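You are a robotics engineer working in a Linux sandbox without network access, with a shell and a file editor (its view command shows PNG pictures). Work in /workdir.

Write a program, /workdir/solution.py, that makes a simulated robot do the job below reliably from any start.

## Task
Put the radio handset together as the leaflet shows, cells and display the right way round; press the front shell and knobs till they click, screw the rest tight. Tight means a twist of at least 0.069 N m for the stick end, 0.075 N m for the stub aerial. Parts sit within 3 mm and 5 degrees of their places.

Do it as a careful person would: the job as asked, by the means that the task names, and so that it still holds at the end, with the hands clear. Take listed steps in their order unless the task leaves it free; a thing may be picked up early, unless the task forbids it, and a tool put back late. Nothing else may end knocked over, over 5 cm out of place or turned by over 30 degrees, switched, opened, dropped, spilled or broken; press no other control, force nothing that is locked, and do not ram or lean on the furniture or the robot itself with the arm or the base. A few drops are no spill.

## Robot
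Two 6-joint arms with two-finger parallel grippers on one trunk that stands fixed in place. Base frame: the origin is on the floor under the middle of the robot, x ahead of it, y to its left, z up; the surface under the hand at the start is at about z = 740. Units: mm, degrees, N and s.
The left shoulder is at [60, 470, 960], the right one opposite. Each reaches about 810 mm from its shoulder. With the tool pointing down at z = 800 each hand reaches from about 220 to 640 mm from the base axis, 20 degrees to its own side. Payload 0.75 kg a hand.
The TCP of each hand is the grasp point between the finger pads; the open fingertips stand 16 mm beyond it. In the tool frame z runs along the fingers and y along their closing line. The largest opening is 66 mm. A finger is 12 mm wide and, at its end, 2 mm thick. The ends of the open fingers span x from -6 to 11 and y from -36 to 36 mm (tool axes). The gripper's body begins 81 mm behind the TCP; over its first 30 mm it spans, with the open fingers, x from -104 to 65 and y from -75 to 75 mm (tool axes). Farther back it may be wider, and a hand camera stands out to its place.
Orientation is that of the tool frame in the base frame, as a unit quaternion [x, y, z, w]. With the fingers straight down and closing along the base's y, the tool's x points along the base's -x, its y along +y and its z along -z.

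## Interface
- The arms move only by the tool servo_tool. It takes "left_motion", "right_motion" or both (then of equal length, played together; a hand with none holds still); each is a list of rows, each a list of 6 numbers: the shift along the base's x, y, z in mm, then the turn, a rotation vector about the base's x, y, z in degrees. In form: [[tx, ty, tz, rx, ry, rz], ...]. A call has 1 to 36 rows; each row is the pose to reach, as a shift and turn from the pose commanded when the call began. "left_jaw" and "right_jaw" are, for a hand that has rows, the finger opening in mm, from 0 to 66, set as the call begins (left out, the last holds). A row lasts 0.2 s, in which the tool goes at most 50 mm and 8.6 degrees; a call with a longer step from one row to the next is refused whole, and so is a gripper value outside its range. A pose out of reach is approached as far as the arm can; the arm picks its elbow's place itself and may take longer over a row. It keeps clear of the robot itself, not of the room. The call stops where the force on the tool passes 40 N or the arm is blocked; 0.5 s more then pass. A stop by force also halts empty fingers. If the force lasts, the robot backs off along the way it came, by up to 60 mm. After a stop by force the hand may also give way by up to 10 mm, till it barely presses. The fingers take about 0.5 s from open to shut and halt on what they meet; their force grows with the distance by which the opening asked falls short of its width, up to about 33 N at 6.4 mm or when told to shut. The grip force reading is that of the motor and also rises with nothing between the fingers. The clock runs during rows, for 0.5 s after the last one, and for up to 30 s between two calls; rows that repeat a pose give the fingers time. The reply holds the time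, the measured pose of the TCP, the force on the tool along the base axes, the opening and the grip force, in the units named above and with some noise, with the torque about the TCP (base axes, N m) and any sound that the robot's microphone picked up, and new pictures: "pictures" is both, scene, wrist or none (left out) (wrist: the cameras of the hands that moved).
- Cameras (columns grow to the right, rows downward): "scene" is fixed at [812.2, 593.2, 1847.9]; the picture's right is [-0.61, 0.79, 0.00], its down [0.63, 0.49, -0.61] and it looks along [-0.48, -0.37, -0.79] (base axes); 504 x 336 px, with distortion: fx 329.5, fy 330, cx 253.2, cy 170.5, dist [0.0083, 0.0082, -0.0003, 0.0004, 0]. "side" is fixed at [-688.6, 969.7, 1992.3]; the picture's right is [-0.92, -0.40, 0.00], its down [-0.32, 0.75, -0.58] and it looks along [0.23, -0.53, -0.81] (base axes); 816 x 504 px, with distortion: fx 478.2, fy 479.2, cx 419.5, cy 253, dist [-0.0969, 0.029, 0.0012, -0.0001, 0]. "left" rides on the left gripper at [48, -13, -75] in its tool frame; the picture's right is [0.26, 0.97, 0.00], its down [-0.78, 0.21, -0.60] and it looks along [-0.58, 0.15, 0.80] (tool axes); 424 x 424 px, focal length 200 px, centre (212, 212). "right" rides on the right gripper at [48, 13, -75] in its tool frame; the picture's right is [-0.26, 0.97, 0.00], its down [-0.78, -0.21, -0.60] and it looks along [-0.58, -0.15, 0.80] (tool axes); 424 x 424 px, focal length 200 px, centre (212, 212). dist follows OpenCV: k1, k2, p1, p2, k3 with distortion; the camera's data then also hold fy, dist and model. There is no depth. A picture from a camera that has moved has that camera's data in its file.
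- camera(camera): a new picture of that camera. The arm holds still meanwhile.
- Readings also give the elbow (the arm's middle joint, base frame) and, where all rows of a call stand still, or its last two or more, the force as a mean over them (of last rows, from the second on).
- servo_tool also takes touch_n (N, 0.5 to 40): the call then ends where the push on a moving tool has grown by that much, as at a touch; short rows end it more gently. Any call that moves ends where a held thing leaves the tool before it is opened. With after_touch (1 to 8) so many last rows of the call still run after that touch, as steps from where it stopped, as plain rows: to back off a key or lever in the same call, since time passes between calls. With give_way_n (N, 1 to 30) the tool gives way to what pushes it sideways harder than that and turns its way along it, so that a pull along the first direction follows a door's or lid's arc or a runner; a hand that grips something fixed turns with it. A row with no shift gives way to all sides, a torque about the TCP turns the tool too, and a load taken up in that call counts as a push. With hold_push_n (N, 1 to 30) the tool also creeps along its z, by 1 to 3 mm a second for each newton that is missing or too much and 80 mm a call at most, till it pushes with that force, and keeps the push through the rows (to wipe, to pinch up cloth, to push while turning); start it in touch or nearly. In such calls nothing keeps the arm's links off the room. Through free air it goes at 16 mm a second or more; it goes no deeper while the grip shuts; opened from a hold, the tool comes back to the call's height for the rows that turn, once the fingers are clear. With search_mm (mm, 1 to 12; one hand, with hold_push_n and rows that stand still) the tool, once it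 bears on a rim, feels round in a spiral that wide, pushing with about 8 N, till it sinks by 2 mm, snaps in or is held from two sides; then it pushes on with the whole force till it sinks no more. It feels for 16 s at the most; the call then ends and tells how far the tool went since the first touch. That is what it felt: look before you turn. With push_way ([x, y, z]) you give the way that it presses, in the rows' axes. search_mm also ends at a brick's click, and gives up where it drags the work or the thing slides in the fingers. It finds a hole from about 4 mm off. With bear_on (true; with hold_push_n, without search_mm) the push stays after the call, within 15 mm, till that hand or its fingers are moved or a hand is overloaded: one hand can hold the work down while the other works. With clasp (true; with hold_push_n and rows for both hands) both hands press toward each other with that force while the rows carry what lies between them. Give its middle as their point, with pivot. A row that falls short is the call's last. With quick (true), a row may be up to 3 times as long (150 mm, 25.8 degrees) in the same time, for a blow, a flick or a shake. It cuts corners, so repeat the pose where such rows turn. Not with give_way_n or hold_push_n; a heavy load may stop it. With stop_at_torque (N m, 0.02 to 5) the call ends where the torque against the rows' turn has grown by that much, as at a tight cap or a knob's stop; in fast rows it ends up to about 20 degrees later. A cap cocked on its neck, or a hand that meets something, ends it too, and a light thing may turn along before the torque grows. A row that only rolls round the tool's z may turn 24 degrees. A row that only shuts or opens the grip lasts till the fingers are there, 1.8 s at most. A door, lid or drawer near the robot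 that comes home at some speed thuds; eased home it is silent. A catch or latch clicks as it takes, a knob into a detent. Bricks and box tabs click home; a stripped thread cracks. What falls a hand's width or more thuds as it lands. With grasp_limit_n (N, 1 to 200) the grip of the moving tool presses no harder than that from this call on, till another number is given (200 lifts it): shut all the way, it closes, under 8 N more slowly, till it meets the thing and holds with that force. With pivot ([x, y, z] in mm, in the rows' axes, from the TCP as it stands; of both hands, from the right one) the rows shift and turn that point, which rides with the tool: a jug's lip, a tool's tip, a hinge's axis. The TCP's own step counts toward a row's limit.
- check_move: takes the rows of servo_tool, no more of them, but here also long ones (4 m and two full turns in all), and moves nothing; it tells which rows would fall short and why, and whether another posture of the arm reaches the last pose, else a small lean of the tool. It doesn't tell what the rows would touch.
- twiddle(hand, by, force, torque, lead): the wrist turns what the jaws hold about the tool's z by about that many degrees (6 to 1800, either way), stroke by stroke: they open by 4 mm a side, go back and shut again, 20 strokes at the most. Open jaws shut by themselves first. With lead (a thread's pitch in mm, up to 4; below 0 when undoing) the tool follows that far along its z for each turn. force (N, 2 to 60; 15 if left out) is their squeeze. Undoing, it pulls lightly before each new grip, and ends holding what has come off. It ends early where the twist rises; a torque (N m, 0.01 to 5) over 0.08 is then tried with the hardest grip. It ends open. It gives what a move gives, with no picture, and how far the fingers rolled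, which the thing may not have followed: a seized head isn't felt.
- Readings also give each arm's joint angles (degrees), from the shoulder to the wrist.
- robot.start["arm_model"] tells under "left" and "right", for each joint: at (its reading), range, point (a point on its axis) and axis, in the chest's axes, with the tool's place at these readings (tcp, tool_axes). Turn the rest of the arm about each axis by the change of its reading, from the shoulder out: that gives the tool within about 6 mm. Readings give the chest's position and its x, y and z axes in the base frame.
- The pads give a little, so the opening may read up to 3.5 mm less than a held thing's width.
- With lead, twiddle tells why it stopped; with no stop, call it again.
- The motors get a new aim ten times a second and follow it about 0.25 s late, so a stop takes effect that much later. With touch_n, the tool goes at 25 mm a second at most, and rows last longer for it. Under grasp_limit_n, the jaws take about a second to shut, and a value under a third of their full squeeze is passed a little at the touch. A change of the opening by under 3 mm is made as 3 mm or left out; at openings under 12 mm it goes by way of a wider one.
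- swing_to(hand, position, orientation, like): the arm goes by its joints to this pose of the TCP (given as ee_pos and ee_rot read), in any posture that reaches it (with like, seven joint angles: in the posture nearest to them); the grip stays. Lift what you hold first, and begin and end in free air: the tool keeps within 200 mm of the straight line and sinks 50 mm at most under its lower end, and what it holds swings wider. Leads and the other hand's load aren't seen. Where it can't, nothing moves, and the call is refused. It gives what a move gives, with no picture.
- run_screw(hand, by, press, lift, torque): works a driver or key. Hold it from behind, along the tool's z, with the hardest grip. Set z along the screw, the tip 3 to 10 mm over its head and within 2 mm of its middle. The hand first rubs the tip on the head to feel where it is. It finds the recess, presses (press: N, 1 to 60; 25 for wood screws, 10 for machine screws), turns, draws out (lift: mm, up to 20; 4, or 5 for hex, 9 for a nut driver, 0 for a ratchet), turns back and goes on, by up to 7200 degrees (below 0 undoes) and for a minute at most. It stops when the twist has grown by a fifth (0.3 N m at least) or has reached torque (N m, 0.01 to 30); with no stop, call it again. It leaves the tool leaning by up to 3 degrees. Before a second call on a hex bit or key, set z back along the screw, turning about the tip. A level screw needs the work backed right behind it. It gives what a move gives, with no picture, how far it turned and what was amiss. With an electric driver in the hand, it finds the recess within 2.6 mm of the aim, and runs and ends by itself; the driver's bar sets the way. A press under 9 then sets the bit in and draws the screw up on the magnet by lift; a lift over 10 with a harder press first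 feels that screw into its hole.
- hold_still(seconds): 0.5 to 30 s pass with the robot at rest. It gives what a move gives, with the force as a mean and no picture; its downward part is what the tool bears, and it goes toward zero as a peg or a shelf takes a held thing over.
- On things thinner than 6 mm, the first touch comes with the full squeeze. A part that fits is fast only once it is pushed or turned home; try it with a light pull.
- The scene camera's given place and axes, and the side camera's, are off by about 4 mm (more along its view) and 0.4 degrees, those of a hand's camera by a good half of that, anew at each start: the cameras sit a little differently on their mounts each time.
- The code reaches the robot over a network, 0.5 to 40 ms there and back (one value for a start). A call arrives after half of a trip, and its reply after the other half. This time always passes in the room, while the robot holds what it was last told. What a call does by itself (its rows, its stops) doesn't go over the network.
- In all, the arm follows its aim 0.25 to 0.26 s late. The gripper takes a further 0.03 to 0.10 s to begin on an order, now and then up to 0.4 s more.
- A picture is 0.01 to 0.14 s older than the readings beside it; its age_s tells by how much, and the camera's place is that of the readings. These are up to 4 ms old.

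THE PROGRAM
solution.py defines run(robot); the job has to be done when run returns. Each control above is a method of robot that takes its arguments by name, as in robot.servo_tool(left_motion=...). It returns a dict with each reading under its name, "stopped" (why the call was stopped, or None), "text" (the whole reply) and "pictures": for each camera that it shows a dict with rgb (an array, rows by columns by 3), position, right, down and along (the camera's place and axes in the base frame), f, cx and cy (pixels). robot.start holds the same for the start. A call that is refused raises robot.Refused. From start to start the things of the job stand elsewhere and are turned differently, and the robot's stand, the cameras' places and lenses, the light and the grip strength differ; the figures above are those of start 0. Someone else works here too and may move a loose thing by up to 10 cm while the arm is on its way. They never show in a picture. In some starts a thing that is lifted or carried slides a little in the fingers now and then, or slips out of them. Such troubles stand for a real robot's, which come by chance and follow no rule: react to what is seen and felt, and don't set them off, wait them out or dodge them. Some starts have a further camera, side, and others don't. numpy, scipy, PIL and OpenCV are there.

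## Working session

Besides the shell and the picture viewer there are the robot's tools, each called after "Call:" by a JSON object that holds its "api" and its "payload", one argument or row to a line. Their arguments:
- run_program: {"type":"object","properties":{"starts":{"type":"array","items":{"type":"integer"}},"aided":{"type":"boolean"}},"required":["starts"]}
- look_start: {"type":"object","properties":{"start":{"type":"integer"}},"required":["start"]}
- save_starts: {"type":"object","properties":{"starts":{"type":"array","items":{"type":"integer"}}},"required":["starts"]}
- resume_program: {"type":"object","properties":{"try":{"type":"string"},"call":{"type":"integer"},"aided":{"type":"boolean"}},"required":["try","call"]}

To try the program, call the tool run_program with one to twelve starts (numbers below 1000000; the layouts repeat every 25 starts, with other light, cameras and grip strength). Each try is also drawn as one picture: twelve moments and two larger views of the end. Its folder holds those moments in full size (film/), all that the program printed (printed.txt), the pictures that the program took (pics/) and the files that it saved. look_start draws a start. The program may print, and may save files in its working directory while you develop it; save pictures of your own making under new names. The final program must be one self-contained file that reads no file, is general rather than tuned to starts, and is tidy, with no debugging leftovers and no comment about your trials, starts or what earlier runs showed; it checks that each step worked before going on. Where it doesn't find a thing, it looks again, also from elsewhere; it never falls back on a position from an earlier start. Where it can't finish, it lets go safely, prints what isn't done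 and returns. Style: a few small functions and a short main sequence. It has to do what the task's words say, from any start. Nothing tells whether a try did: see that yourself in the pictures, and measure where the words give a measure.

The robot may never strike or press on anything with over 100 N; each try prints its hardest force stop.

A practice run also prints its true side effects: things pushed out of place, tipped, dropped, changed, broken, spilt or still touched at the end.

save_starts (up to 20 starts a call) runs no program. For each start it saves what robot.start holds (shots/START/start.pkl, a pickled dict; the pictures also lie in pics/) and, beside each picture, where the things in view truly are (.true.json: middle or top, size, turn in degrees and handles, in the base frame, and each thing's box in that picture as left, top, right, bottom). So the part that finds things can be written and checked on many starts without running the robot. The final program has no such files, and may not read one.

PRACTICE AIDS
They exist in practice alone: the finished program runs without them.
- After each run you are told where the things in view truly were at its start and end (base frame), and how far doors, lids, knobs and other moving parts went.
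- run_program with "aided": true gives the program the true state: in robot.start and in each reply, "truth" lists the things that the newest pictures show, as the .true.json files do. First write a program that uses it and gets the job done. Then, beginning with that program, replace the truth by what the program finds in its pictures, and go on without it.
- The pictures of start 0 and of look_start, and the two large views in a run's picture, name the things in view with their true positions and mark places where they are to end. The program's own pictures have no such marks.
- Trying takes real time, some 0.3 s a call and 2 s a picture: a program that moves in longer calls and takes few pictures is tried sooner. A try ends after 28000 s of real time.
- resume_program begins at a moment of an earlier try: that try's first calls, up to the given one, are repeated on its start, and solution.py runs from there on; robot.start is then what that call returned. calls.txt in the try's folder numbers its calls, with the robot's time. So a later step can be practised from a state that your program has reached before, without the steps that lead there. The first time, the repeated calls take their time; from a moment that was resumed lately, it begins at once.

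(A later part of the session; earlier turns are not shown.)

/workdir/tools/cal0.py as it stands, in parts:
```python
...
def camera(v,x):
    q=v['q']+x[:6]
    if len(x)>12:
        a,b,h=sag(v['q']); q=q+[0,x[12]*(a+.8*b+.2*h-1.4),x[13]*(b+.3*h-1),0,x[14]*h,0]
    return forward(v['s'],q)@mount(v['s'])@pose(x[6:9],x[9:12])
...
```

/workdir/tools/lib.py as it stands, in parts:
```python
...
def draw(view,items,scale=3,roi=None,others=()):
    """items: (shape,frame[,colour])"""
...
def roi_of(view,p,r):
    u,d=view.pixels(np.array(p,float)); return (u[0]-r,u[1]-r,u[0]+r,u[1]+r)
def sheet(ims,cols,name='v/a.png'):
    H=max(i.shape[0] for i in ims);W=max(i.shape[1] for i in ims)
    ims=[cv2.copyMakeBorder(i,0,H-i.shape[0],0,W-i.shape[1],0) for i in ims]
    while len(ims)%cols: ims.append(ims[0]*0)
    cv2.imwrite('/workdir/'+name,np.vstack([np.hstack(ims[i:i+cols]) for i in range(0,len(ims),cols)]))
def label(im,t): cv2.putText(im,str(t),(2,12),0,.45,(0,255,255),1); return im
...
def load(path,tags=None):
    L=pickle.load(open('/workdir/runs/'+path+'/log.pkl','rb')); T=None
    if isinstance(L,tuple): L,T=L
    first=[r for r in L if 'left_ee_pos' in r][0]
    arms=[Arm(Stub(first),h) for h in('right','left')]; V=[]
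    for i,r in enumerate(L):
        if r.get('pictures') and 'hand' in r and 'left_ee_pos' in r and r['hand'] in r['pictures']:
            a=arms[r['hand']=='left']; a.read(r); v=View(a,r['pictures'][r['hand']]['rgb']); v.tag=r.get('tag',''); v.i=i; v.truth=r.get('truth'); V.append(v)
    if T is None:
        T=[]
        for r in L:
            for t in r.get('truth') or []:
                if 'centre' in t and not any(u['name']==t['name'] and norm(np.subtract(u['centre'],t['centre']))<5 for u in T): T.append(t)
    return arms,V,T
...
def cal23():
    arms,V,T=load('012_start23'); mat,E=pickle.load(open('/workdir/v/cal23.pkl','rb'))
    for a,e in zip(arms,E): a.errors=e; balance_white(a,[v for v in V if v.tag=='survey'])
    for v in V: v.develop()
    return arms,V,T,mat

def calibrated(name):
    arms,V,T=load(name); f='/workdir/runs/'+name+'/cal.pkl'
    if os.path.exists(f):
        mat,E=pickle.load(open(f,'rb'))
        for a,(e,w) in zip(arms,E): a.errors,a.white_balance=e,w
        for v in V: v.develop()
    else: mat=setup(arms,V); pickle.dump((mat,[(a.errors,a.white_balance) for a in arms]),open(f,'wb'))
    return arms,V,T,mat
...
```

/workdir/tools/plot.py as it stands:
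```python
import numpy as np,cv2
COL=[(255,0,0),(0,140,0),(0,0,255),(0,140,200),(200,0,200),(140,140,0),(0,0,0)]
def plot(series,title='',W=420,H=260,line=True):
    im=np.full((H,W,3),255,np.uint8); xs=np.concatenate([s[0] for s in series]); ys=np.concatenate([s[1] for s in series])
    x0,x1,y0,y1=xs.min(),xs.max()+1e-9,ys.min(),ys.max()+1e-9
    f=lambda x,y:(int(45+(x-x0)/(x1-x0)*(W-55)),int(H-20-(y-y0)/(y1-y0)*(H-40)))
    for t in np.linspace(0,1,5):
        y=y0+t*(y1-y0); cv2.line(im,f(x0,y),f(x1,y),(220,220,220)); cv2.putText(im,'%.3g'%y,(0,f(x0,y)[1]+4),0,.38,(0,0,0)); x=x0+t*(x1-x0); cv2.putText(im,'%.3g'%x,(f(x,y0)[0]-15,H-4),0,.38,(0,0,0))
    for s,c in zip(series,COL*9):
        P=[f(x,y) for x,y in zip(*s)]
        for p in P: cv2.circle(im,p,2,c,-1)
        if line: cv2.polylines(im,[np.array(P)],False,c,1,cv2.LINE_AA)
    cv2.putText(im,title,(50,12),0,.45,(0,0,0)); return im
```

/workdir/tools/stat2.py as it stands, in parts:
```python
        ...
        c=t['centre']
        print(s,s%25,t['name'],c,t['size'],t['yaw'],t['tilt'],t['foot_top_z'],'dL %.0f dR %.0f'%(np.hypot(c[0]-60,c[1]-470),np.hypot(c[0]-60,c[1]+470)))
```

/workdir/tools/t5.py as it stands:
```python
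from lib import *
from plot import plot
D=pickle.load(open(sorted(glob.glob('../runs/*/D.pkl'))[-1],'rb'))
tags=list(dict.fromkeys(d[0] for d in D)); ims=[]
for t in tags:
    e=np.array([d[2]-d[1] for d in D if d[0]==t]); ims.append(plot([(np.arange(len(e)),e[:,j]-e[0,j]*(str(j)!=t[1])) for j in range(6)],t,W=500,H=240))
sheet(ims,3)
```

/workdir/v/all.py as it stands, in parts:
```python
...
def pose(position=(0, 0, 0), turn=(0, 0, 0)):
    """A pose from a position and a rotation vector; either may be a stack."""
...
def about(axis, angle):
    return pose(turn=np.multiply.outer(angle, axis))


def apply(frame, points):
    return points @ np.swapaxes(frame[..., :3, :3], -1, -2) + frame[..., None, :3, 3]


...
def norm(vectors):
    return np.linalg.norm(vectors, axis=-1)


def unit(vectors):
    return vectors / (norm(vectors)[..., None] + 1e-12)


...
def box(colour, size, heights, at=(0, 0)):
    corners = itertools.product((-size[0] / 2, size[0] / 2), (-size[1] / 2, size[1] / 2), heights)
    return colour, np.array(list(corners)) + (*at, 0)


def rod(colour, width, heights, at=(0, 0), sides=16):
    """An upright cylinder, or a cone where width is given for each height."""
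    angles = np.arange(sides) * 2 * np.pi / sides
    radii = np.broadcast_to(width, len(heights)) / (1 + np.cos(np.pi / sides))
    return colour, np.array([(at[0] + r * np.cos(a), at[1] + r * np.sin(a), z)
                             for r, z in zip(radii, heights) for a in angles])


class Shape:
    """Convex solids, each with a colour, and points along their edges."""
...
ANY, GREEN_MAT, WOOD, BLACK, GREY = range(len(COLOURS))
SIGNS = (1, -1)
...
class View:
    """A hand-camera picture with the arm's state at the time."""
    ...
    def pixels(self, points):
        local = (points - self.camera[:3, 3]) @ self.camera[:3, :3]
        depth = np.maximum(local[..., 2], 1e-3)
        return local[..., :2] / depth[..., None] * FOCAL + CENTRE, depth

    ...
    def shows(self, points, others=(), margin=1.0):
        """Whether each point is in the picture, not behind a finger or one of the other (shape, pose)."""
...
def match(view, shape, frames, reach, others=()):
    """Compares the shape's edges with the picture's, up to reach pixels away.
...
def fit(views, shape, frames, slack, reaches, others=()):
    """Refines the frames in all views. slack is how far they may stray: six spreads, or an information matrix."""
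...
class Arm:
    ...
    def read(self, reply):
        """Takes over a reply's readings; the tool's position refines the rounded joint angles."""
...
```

Call:
{"api": "run_program", "payload": {
  "starts": [100]
}}

```text
start 100: the program ran to its end; ended at 257 s after 349 calls; force stops 0; side effects: none; picture: runs/016_start100/film.png
truly, at the start (base frame, mm): handset cell middle [412.0, 392.0, 763.0], turned -80.0 degrees; handset cell middle [348.0, 268.0, 759.0], turned -20.0 degrees; radio module middle [419.0, -297.0, 749.0], turned 97.0 degrees; display unit middle [376.0, -15.0, 767.0], turned -57.0 degrees; toggle switch middle [335.0, 56.0, 764.0], turned 92.0 degrees; toggle switch middle [337.0, 131.0, 747.0], turned -147.0 degrees; toggle switch middle [347.0, -144.0, 764.0], turned 133.0 degrees; toggle switch middle [522.0, -153.0, 778.0], turned 70.0 degrees; potentiometer middle [386.0, 170.0, 774.0], turned 128.0 degrees; stick gimbal middle [654.0, -93.0, 779.0], turned 172.0 degrees; potentiometer middle [543.0, -83.0, 774.0], turned -121.0 degrees; stick gimbal middle [676.0, 103.0, 775.0], turned 45.0 degrees; trim knob middle [425.0, -95.0, 761.0], turned -7.0 degrees; stick end middle [369.0, -176.0, 761.0], turned -165.0 degrees; trim knob middle [411.0, -255.0, 747.0], turned -178.0 degrees; stick end middle [340.0, 179.0, 747.0], turned 165.0 degrees
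truly, at the end (base frame, mm): handset cell middle [412.0, 392.0, 763.0], turned -80.0 degrees; handset cell middle [348.0, 268.0, 759.0], turned -20.0 degrees; radio module middle [419.0, -297.0, 749.0], turned 97.0 degrees; display unit middle [376.0, -15.0, 767.0], turned -57.0 degrees; toggle switch middle [335.0, 56.0, 764.0], turned 92.0 degrees; toggle switch middle [337.0, 131.0, 747.0], turned -147.0 degrees; toggle switch middle [347.0, -144.0, 764.0], turned 133.0 degrees; toggle switch middle [522.0, -153.0, 778.0], turned 70.0 degrees; potentiometer middle [386.0, 170.0, 774.0], turned 128.0 degrees; stick gimbal middle [654.0, -93.0, 779.0], turned 172.0 degrees; potentiometer middle [543.0, -83.0, 774.0], turned -121.0 degrees; stick gimbal middle [676.0, 103.0, 775.0], turned 45.0 degrees; trim knob middle [425.0, -95.0, 761.0], turned -7.0 degrees; stick end middle [369.0, -176.0, 761.0], turned -165.0 degrees; trim knob middle [411.0, -255.0, 747.0], turned -178.0 degrees; stick end middle [340.0, 179.0, 747.0], turned 165.0 degrees
```

```bash
cd /workdir/tools && python t5.py
```

```text
(no output)
```

View /workdir/v/a.png

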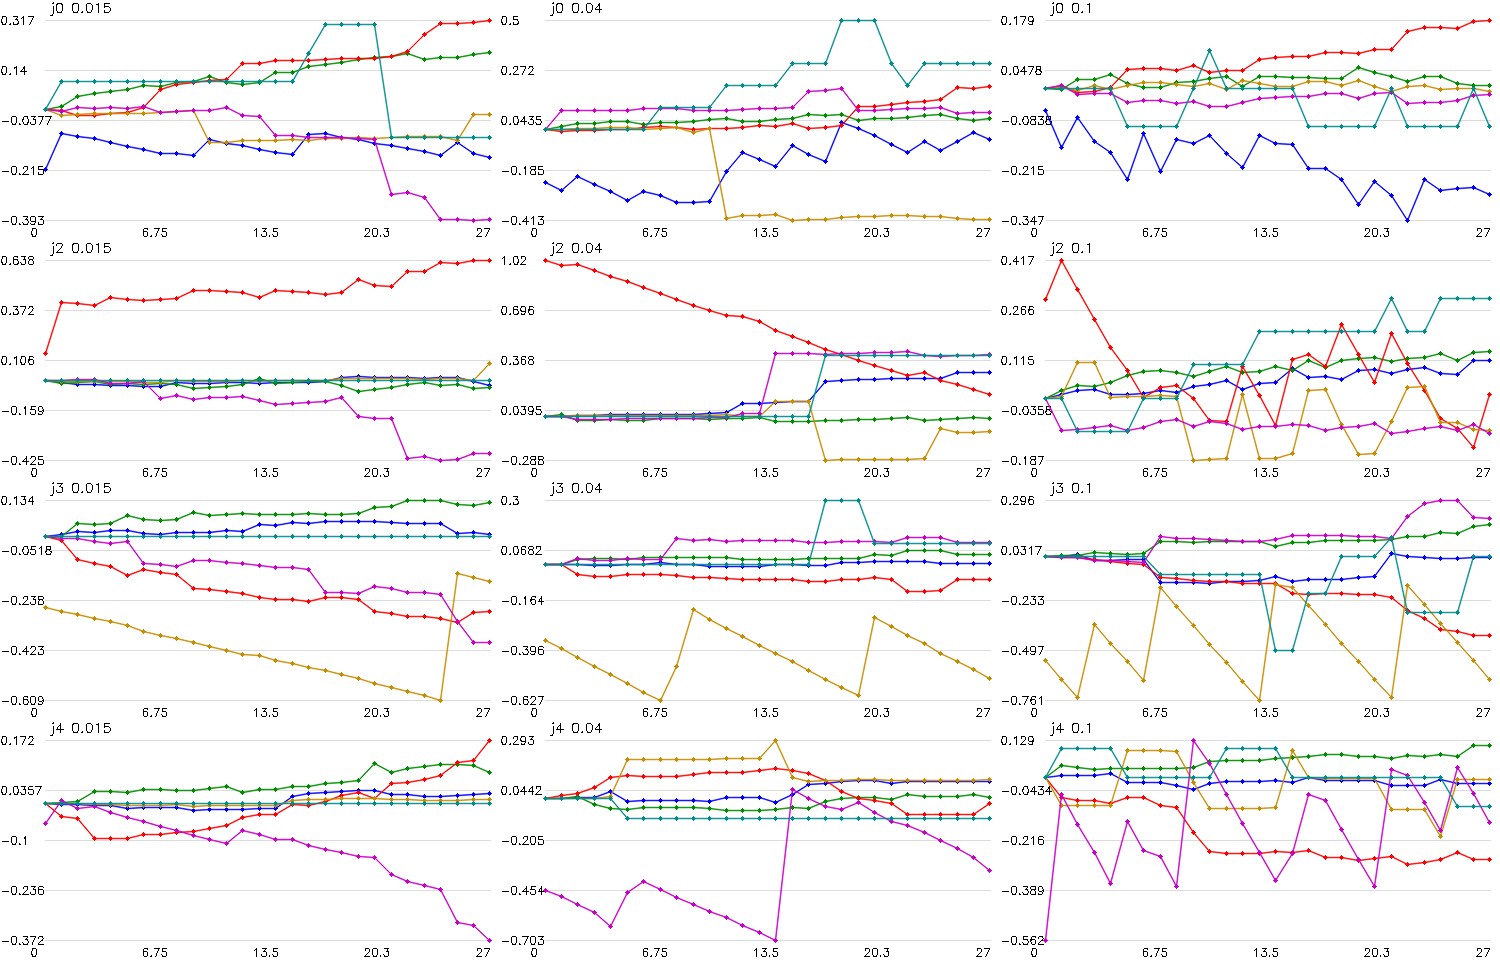

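```bash
cd /workdir/tools && cat > t5.py <<'EOF'
from lib import *
arms,V,T,mat=calibrated('012_start23'); ims=[]
for t in T:
    if 'size' not in t or 'shell' in t['name'] or 'board' in t['name']: continue
    c=np.array(t['centre']); vs=[v for v in V if v.tag=='side '+t['name'] and v.shows(c[None])[0]]
    if not vs: continue
    v=min(vs,key=lambda v:v.pixels(c)[1]); 
    d=unit((c-v.camera[:3,3])*(1,1,0)); r=np.cross(d,Z); z0=t['foot_top_z'][0]; s=6
    W=(max(t['size'][:2])*.75+6); U=np.arange(-W,W,1/s); H=np.arange(t['size'][2]+10,-12,-1/s); G=np.dstack(np.meshgrid(U,H))
    P=np.r_[c[:2],z0]+G[...,:1]*r+G[...,1:]*Z; im=cv2.remap(np.ascontiguousarray(v.rgb[...,::-1]),v.pixels(P)[0].astype(np.float32),None,cv2.INTER_CUBIC)
    im=(255*(im/255.)**.7).astype(np.uint8)
    for z in range(0,int(H[0]),5): y=int((H[0]-z)*s); cv2.putText(im,str(z),(0,y+4),0,.35,(0,255,255)); im[y,::8]=(255,255,0)
    el=np.degrees(np.arcsin(unit(v.camera[:3,3]-c)[2])); ims.append(label(im,f'{el:.0f} {t["name"][:8]}'))
ims.sort(key=lambda i:-i.shape[0])
H=max(i.shape[0] for i in ims); rows=[];cur=[]
for i in ims:
    if sum(x.shape[1] for x in cur)+i.shape[1]>1900: rows.append(cur); cur=[]
    cur.append(i)
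rows.append(cur)
rows=[np.hstack([cv2.copyMakeBorder(i,0,r[0].shape[0]-i.shape[0],0,0,0) for i in r]) for r in rows]
cv2.imwrite('../v/a.png',np.vstack([cv2.copyMakeBorder(r,0,0,0,1900-r.shape[1],0) for r in rows]))
EOF
python t5.py
```

```text
(no output)
```

View /workdir/v/a.png

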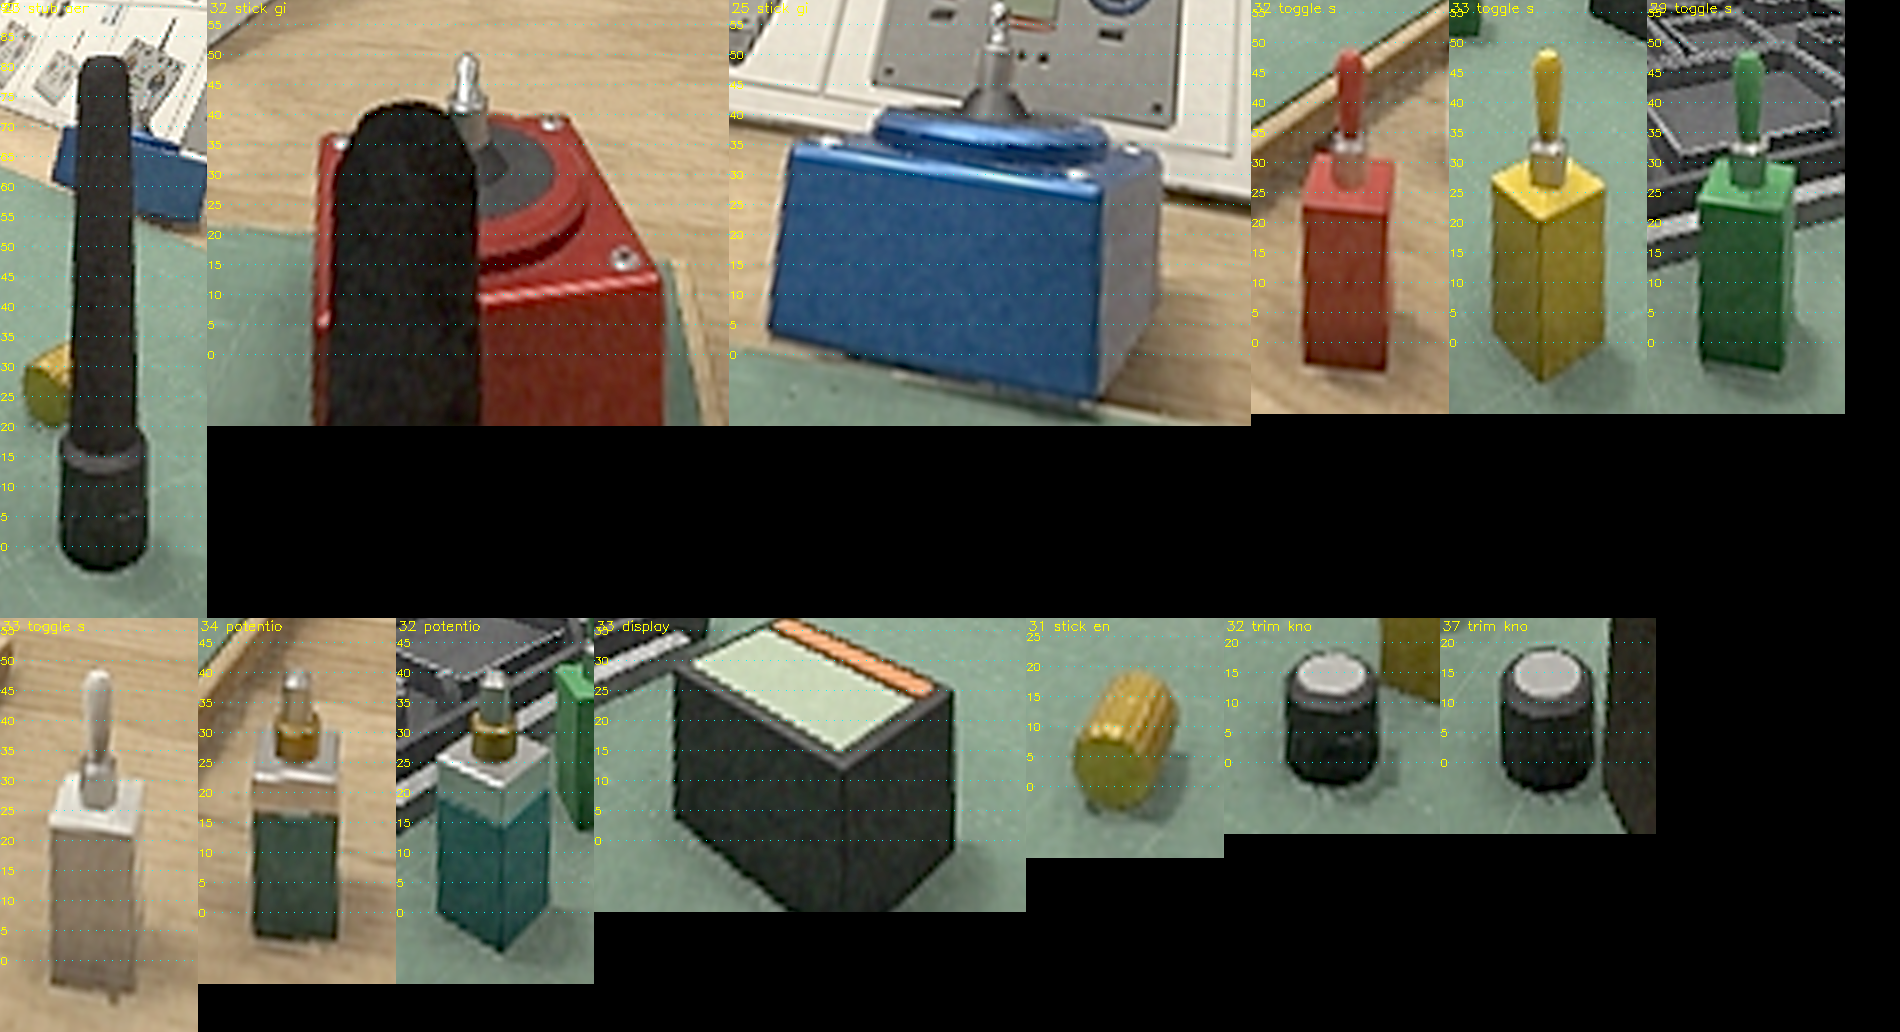

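```bash
cd /workdir/tools && cat >> lib.py <<'EOF'
def more23(arms):
    L=pickle.load(open('/workdir/runs/008_start23/log.pkl','rb')); L=L[0] if isinstance(L,tuple) else L; V=[]
    for r in L:
        for h,p in (r.get('pictures') or {}).items():
            if h in('left','right') and 'left_ee_pos' in r:
                a=arms[h=='left']; a.read(r); v=View(a,p['rgb']); v.tag=r.get('tag',''); V.append(v)
    return V
def ortho(v,frame,xs,ys,z,s=5):
    G=np.dstack(np.meshgrid(np.arange(xs[0],xs[1],1/s),np.arange(ys[1],ys[0],-1/s))); P=apply(frame,np.dstack([G,G[...,:1]*0+z]).reshape(-1,3)).reshape(G.shape[:2]+(3,))
    im=cv2.remap(np.ascontiguousarray(v.rgb[...,::-1]),v.pixels(P)[0].astype(np.float32),None,cv2.INTER_CUBIC)
    for x in range(int(np.ceil(xs[0]/10)*10),int(xs[1]),10): u=int((x-xs[0])*s); im[::10,u]=(255,0,255); cv2.putText(im,str(x),(u-8,10),0,.35,(255,0,255))
    for y in range(int(np.ceil(ys[0]/10)*10),int(ys[1]),10): u=int((ys[1]-y)*s); im[u,::10]=(255,0,255); cv2.putText(im,str(y),(0,u+4),0,.35,(255,0,255))
    return im
EOF
cat > t5.py <<'EOF'
from lib import *
arms,V,T,mat=calibrated('012_start23'); M=more23(arms); print([v.tag for v in M])
F=[v for v in V if v.tag=='front']
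sheet([label(draw(v,[],1.2),i) for i,v in enumerate(F)]+[label(draw(v,[],1.2),v.tag) for v in M if 'front' in v.tag][:2],4)
EOF
python t5.py
```

```text
['survey', 'survey', 'survey', 'survey', 'survey', 'survey', 'survey', 'survey', 'survey', 'survey', 'survey', 'survey', 'survey', 'survey', 'radio module', 'radio module', 'radio module', 'radio module', 'display unit', 'display unit', 'display unit', 'display unit', 'toggle switch', 'toggle switch', 'toggle switch', 'toggle switch', 'toggle switch', 'toggle switch', 'toggle switch', 'toggle switch', 'toggle switch', 'toggle switch', 'toggle switch', 'toggle switch', 'toggle switch', 'toggle switch', 'toggle switch', 'toggle switch', 'potentiometer', 'potentiometer', 'potentiometer', 'potentiometer', 'stick gimbal', 'stick gimbal', 'stick gimbal', 'stick gimbal', 'trim knob', 'trim knob', 'trim knob', 'trim knob', 'stick end', 'stick end', 'stick end', 'stick end', 'stub aerial', 'stub aerial', 'stub aerial', 'stub aerial', 'handset cell', 'handset cell', 'handset cell', 'handset cell', 'stick end', 'stick end', 'stick end', 'stick end', 'handset front shell', 'handset front shell', 'handset front shell', 'handset front shell', 'handset front shell', 'handset front shell', 'handset front shell', 'handset front shell', 'gripper', 'gripper', 'gripper', 'gripper', 'gripper', 'gripper', 'gripper', 'gripper', 'gripper', 'gripper', 'gripper', 'gripper', 'gripper', 'gripper', 'gripper', 'gripper', 'gripper', 'gripper', 'gripper', 'gripper']
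```

View /workdir/v/a.png

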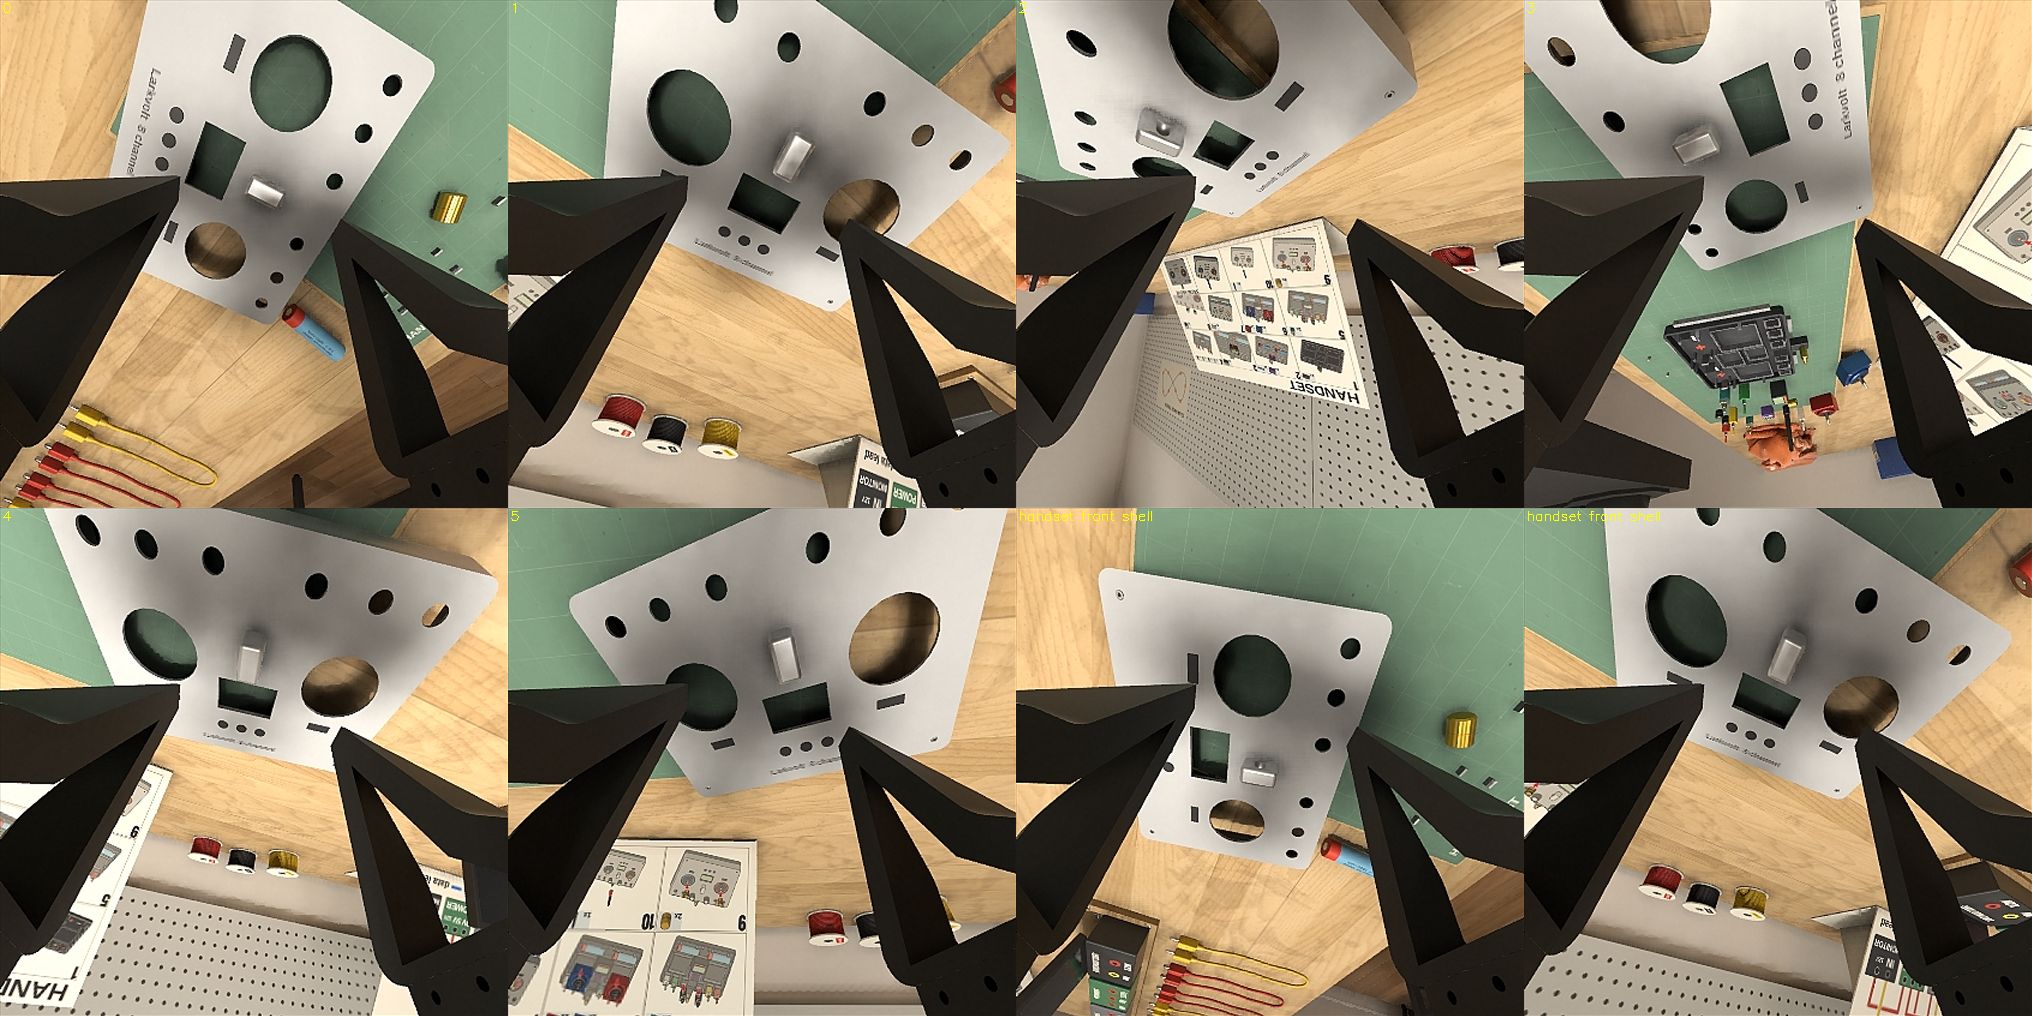

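```bash
cd /workdir/tools && cat > t5.py <<'EOF'
from lib import *
arms,V,T,mat=calibrated('012_start23'); M=more23(arms)
F=[v for v in V if v.tag=='front']+[v for v in M if 'front' in v.tag]
fr=pose((522,268,754),(0,0,102+90))
def stack(F,fr,xs,ys,z,s):
    G=np.dstack(np.meshgrid(np.arange(xs[0],xs[1],1/s),np.arange(ys[1],ys[0],-1/s))); P=apply(fr,np.dstack([G,G[...,:1]*0+z]).reshape(-1,3)).reshape(G.shape[:2]+(3,))
    S=np.array([cv2.remap(v.rgb[...,::-1].astype(np.float32),v.pixels(P)[0].astype(np.float32),None,cv2.INTER_CUBIC) for v in F])
    m=np.array([cv2.resize(v.shows(P[::s,::s],margin=2).astype(np.float32),P.shape[1::-1])>.99 for v in F]); S[~m]=np.nan
    return S
import warnings; warnings.simplefilter('ignore')
print([(z,round(float(np.nanmean(np.nanstd(stack(F,fr,(-65,65),(-85,85),z,1),0))),1)) for z in np.arange(19,25,.5)])
def grid(im,xs,ys,s):
    im=np.nan_to_num(im).clip(0,255).astype(np.uint8).copy()
    for x in range(int(np.ceil(xs[0]/10)*10),int(xs[1]),10): u=int((x-xs[0])*s); im[::10,u]=(255,0,255); cv2.putText(im,str(x),(u-8,10),0,.35,(255,0,255))
    for y in range(int(np.ceil(ys[0]/10)*10),int(ys[1]),10): u=int((ys[1]-y)*s); im[u,::10]=(255,0,255); cv2.putText(im,str(y),(0,u+4),0,.35,(255,0,255))
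    return im
a=grid(np.nanmedian(stack(F,fr,(-80,80),(-100,100),21.5,5),0),(-80,80),(-100,100),5)
ims=[]
for nm,r in(('radio module',42),('handset cell',70),('stick end',25),('stick gimbal',70)):
    vs=[v for v in M if v.tag==nm]
    for v in vs[:3] if nm!='stick end' else vs[1:7:2]:
        c=min([t['centre'] for t in T if t['name']==nm],key=lambda c:norm(np.subtract(c,v.camera[:3,3]+v.camera[:3,2]*120)))
        ims.append(draw(v,[],250/(2*r),roi_of(v,c,r))[:249,:249])
b=np.vstack([np.hstack(ims[i:i+3]) for i in range(0,12,3)]); sheet([a,b],2)
EOF
python t5.py
```

```text
[(np.float64(19.0), 40.0), (np.float64(19.5), 39.4), (np.float64(20.0), 38.7), (np.float64(20.5), 38.0), (np.float64(21.0), 37.4), (np.float64(21.5), 36.7), (np.float64(22.0), 36.0), (np.float64(22.5), 35.4), (np.float64(23.0), 34.8), (np.float64(23.5), 34.2), (np.float64(24.0), 34.1), (np.float64(24.5), 34.4)]Traceback (most recent call last):
  File "/workdir/tools/t5.py", line 17, in <module>
    a=grid(np.nanmedian(stack(F,fr,(-80,80),(-100,100),21.5,5),0),(-80,80),(-100,100),5)
  File "/workdir/tools/t5.py", line 15, in grid
    for y in range(int(np.ceil(ys[0]/10)*10),int(ys[1]),10): u=int((ys[1]-y)*s); im[u,::10]=(255,0,255); cv2.putText(im,str(y),(0,u+4),0,.35,(255,0,255))
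                                                                                 ~~^^^^^^^^
IndexError: index 1000 is out of bounds for axis 0 with size 1000
```

View /workdir/v/a.png

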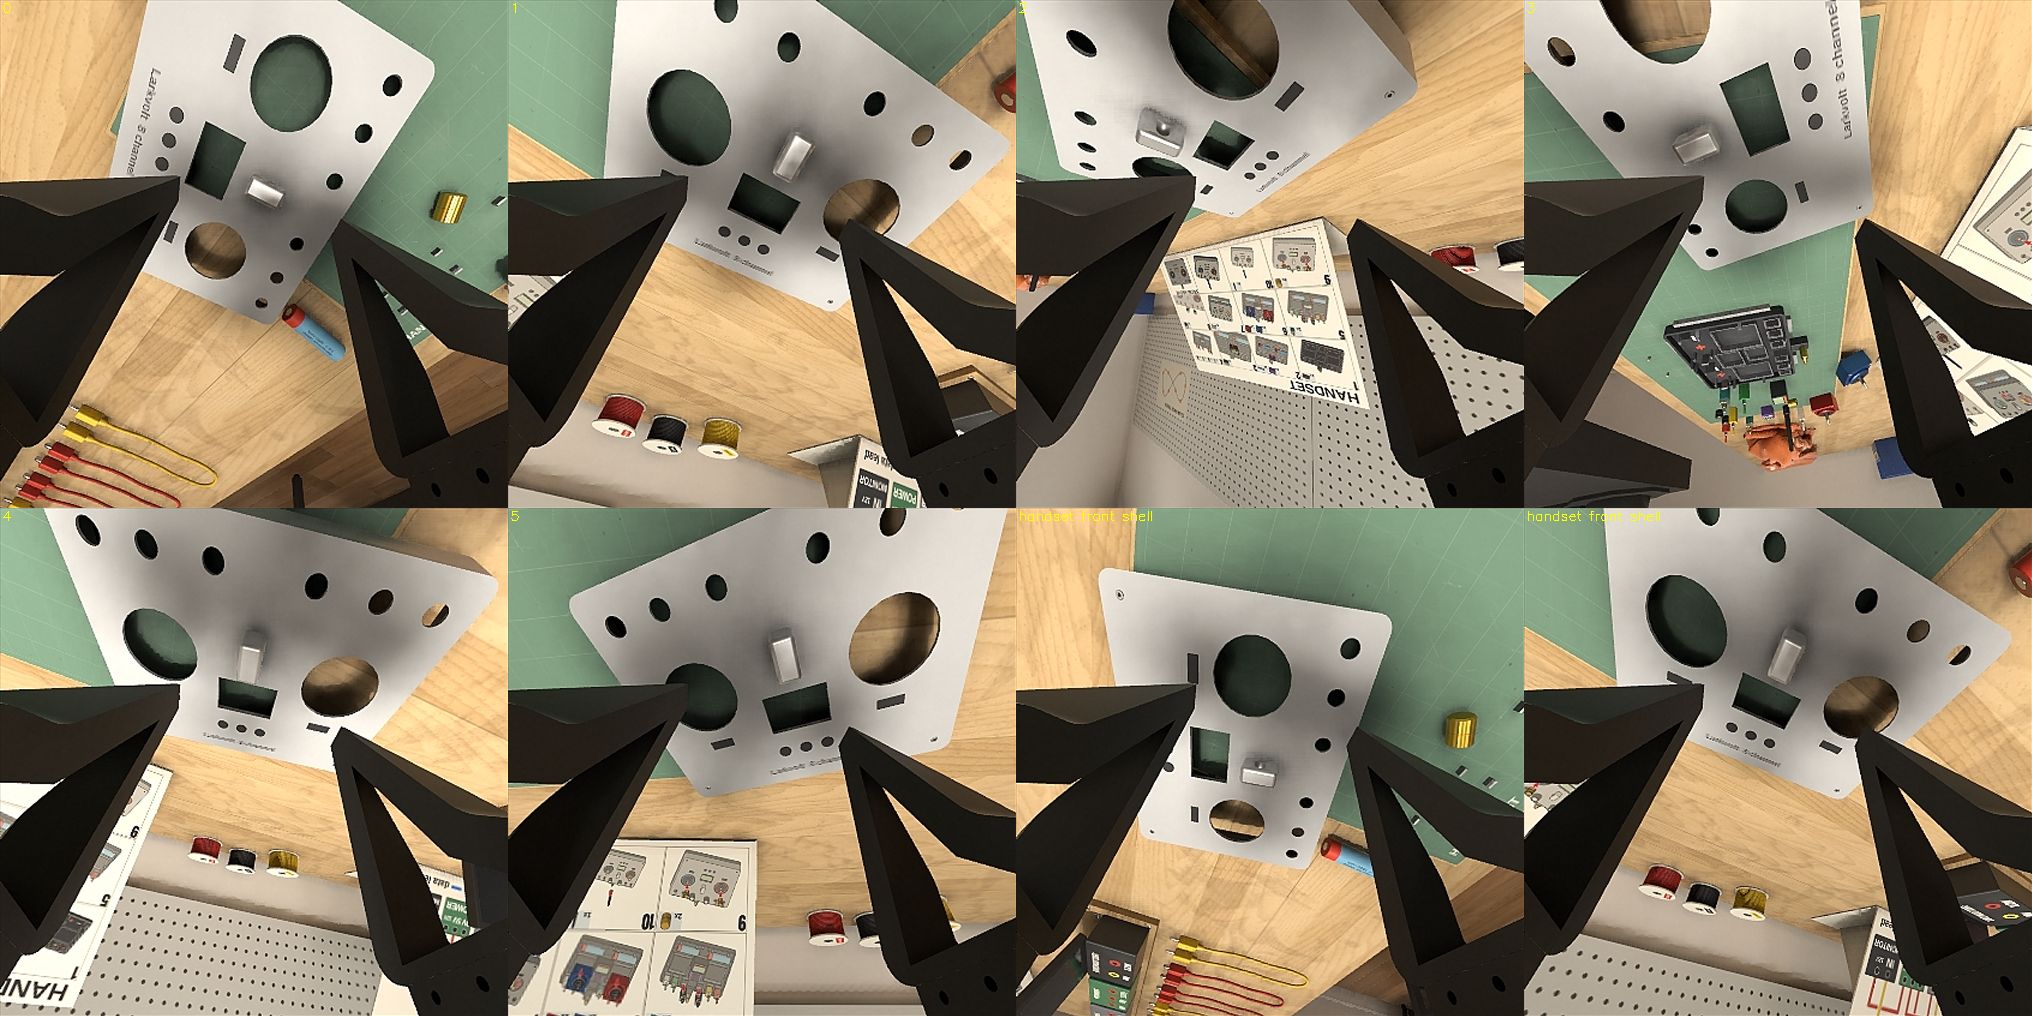

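```bash
cd /workdir/tools && sed -i 's/(-100,100)/(-99,99)/g; s/,21.5,5)/,24,5)/; /^print/d' t5.py && python t5.py
```

```text
(no output)
```

View /workdir/v/a.png

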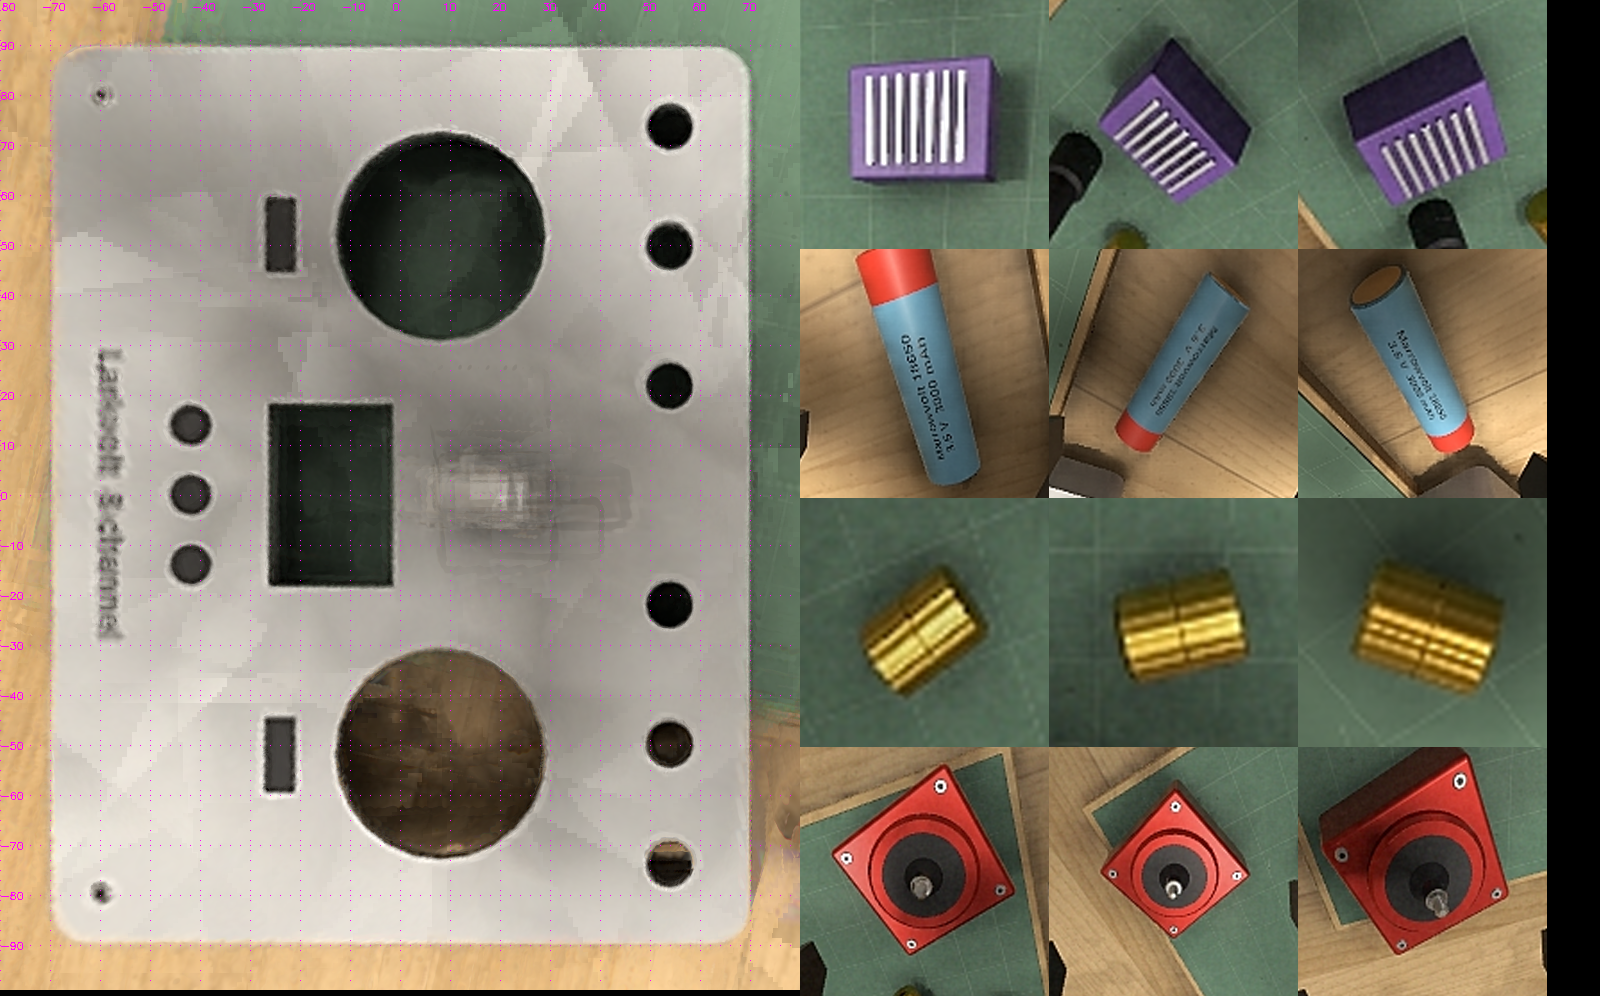

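```bash
cd /workdir/tools && cat > partfit.py <<'EOF'
from lib import *
arms,V,T,mat=calibrated('012_start23'); V=[v for v in V+more23(arms) if v.tag not in('gripper','finger')]
A=ANY
MODELS={
'toggle':(dict(w=14,h=26,b=6,hb=32,l0=3.5,l1=4.6,ht=47),lambda p:[box(A,(p.w,p.w),(0,p.h)),rod(A,p.b,(p.h,p.hb)),rod(A,(p.l0,p.l1,2.5),(p.hb,p.ht-1.5,p.ht))]),
'potent':(dict(w=14,h0=21,h=26,b=7.5,hb=31,l=4.5,ht=39),lambda p:[box(A,(p.w,p.w),(0,p.h0)),box(A,(p.w,p.w),(p.h0,p.h)),rod(A,p.b,(p.h,p.hb)),rod(A,(p.l,p.l,2.5),(p.hb,p.ht-1,p.ht))]),
'gimbal':(dict(w=50,h=24,r=38,hr=27,d=27,c=13,hc=33,s=6,hs=41,l=4,ht=49),lambda p:[box(A,(p.w,p.w),(0,p.h)),rod(A,p.r,(p.h,p.hr),sides=24),rod(A,p.d,(p.hr-1,p.hr+.1),sides=24),rod(A,(p.c,p.s),(p.hr,p.hc)),rod(A,p.s,(p.hc,p.hs)),rod(A,(p.l,p.l,2.5),(p.hs,p.ht-1,p.ht))]),
'radio':(dict(a=32,b=24,h=16,fa=22,fb=19,fo=-2,ht=19),lambda p:[box(A,(p.a,p.b),(0,p.h)),box(A,(p.fa,p.fb),(p.h,p.ht),(p.fo,0))]),
'display':(dict(a=40,b=28,h=26.3,sa=35,sb=18,so=-3,ta=34,tb=4,to=10.5),lambda p:[box(A,(p.a,p.b),(0,p.h)),box(A,(p.sa,p.sb),(p.h,p.h+.3),(0,p.so)),box(A,(p.ta,p.tb),(p.h,p.h+.3),(0,p.to))]),
'knob':(dict(d=16,h=14,c=11),lambda p:[rod(A,p.d,(0,p.h)),rod(A,p.c,(p.h,p.h+.3))]),
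'aerial':(dict(d=15,h=17,a=11,b=8.5,ht=81),lambda p:[rod(A,p.d,(0,p.h)),rod(A,(p.a,p.b,5),(p.h,p.ht-1.5,p.ht))]),
'stick end':(dict(d=14,h=18),lambda p:[rod(A,p.d,(0,p.h))]),
'cell':(dict(d=18,h=65,r=52),lambda p:[rod(A,p.d,(0,p.r)),rod(A,p.d,(p.r,p.h))]),
'front':(dict(h=24,a=22,b=10,x=18,ht=38),lambda p:[box(A,(140,180),(0,p.h)),box(A,(p.a,p.b),(p.h,p.ht),(p.x,0))]+[rod(A,42,(p.h-.1,p.h+.01),(8,s*52),32) for s in SIGNS]+[box(A,(25,36.5),(p.h-.1,p.h+.01),(-14,0))])}
from types import SimpleNamespace as NS
ims=[]
for name,(p,build) in MODELS.items():
    items=[]
    for t in T:
        if name not in t['name'] or t['tilt'] not in(0,90): continue
        c=np.array(t['centre']); vs=[v for v in V if v.pixels(c)[1]<(175 if name!='front' else 200) and v.shows(c[None])[0]]
        if len(vs)<3: continue
        sh=Shape(build(NS(**p)),1.5); H=sh.corners[:,2].max(); z0=round((t['foot_top_z'][0]-740)/14)*14+740
        if t['tilt']==0: fs=[pose((c[0],c[1],z0),(0,0,t['yaw']+k+(90 if name=='front' else 0))) for k in((0,180) if name in('radio','display') else (0,))]
        else: fs=[pose(c,(0,0,t['yaw']+k))@about(Y,90)@pose((0,0,-H/2)) for k in(0,90,180,270)]
        r=[fit(vs,sh,f[None],[2,2,.02 if t['tilt']==0 else .3,.1,.1,3],(3,2,2)) for f in fs]; f=max(r,key=lambda x:x[1][0,0])[0]
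        items.append([t,vs,f])
    def score():
        sh=Shape(build(NS(**p)),1.5); r=sum(match(v,sh,f,1.6)[2][0] for t,vs,f in items for v in vs); return r[0]-.45*r[1],r[0]/r[1]
    for stp in(.6,.3,.15):
        best=score()[0]
        for k in p:
            for sg in(1,-1):
                n=0
                while n<5:
                    p[k]+=sg*stp; s=score()[0]
                    if s>best: best=s; n+=1
                    else: p[k]-=sg*stp; break
                if n: break
        sh=Shape(build(NS(**p)),1.5)
        for it in items: it[2]=fit(it[1],sh,it[2],[2,2,.02 if it[0]['tilt']==0 else .3,.1,.1,3],(2,2))[0]
    print(name,'%.2f'%score()[1],' '.join(f'{k}={x:.1f}' for k,x in p.items()),[(apply(f[0],np.array([[0,0,H/2]]))[0]-t['centre']).round(1).tolist() for t,vs,f in items],flush=True)
    t,vs,f=items[0]; c=np.array(t['centre'])
    for v in (min(vs,key=lambda v:v.pixels(c)[1]),min(vs,key=lambda v:unit(v.camera[:3,3]-c)[2])):
        r=max(t['size'])*.75*200/v.pixels(c)[1]; ims.append(draw(v,[(sh,f[0])],170/r,roi_of(v,c,r))[:338,:338])
sheet(ims,5)
EOF
time python partfit.py
```

```text
toggle 0.74 w=13.4 h=26.6 b=6.2 hb=33.7 l0=2.8 l1=5.0 ht=47.6 [[0.2, 0.3, -0.4], [0.1, 0.3, -0.4], [-0.0, 0.1, -0.5], [0.0, 0.3, -0.5]]
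potent 0.75 w=13.4 h0=20.4 h=26.5 b=7.5 hb=32.5 l=4.9 ht=39.6 [[0.1, 0.3, -0.4], [0.1, 0.2, -0.5]]
gimbal 0.66 w=48.8 h=26.1 r=39.7 hr=26.7 d=26.7 c=11.2 hc=35.4 s=7.0 hs=42.5 l=3.7 ht=49.9 [[0.3, 0.4, -0.4]]
radio 0.67 a=31.6 b=23.4 h=17.2 fa=22.3 fb=17.5 fo=-2.0 ht=19.3 [[0.2, 0.3, 0.6]]
display 0.78 a=39.2 b=27.4 h=27.1 sa=34.2 sb=17.4 so=-2.9 ta=34.8 tb=5.8 to=10.5 [[-0.1, 0.2, 0.4]]
knob 0.77 d=15.5 h=14.2 c=11.3 [[0.1, 0.2, 0.2], [0.1, 0.3, 0.2]]
aerial 0.78 d=14.2 h=18.2 a=11.6 b=8.3 ht=81.5 [[0.2, 0.3, 0.5]]
stick end 0.71 d=13.0 h=17.2 [[-0.0, -0.1, 0.7], [0.4, 0.3, 0.4]]
cell 0.75 d=18.0 h=64.8 r=53.2 [[-0.7, -0.2, 0.6]]
front 0.73 h=24.0 a=22.1 b=11.5 x=17.9 ht=38.6 [[0.1, -0.1, -0.3]]
real	0m25.609s
user	0m24.912s
sys	0m0.308s
```

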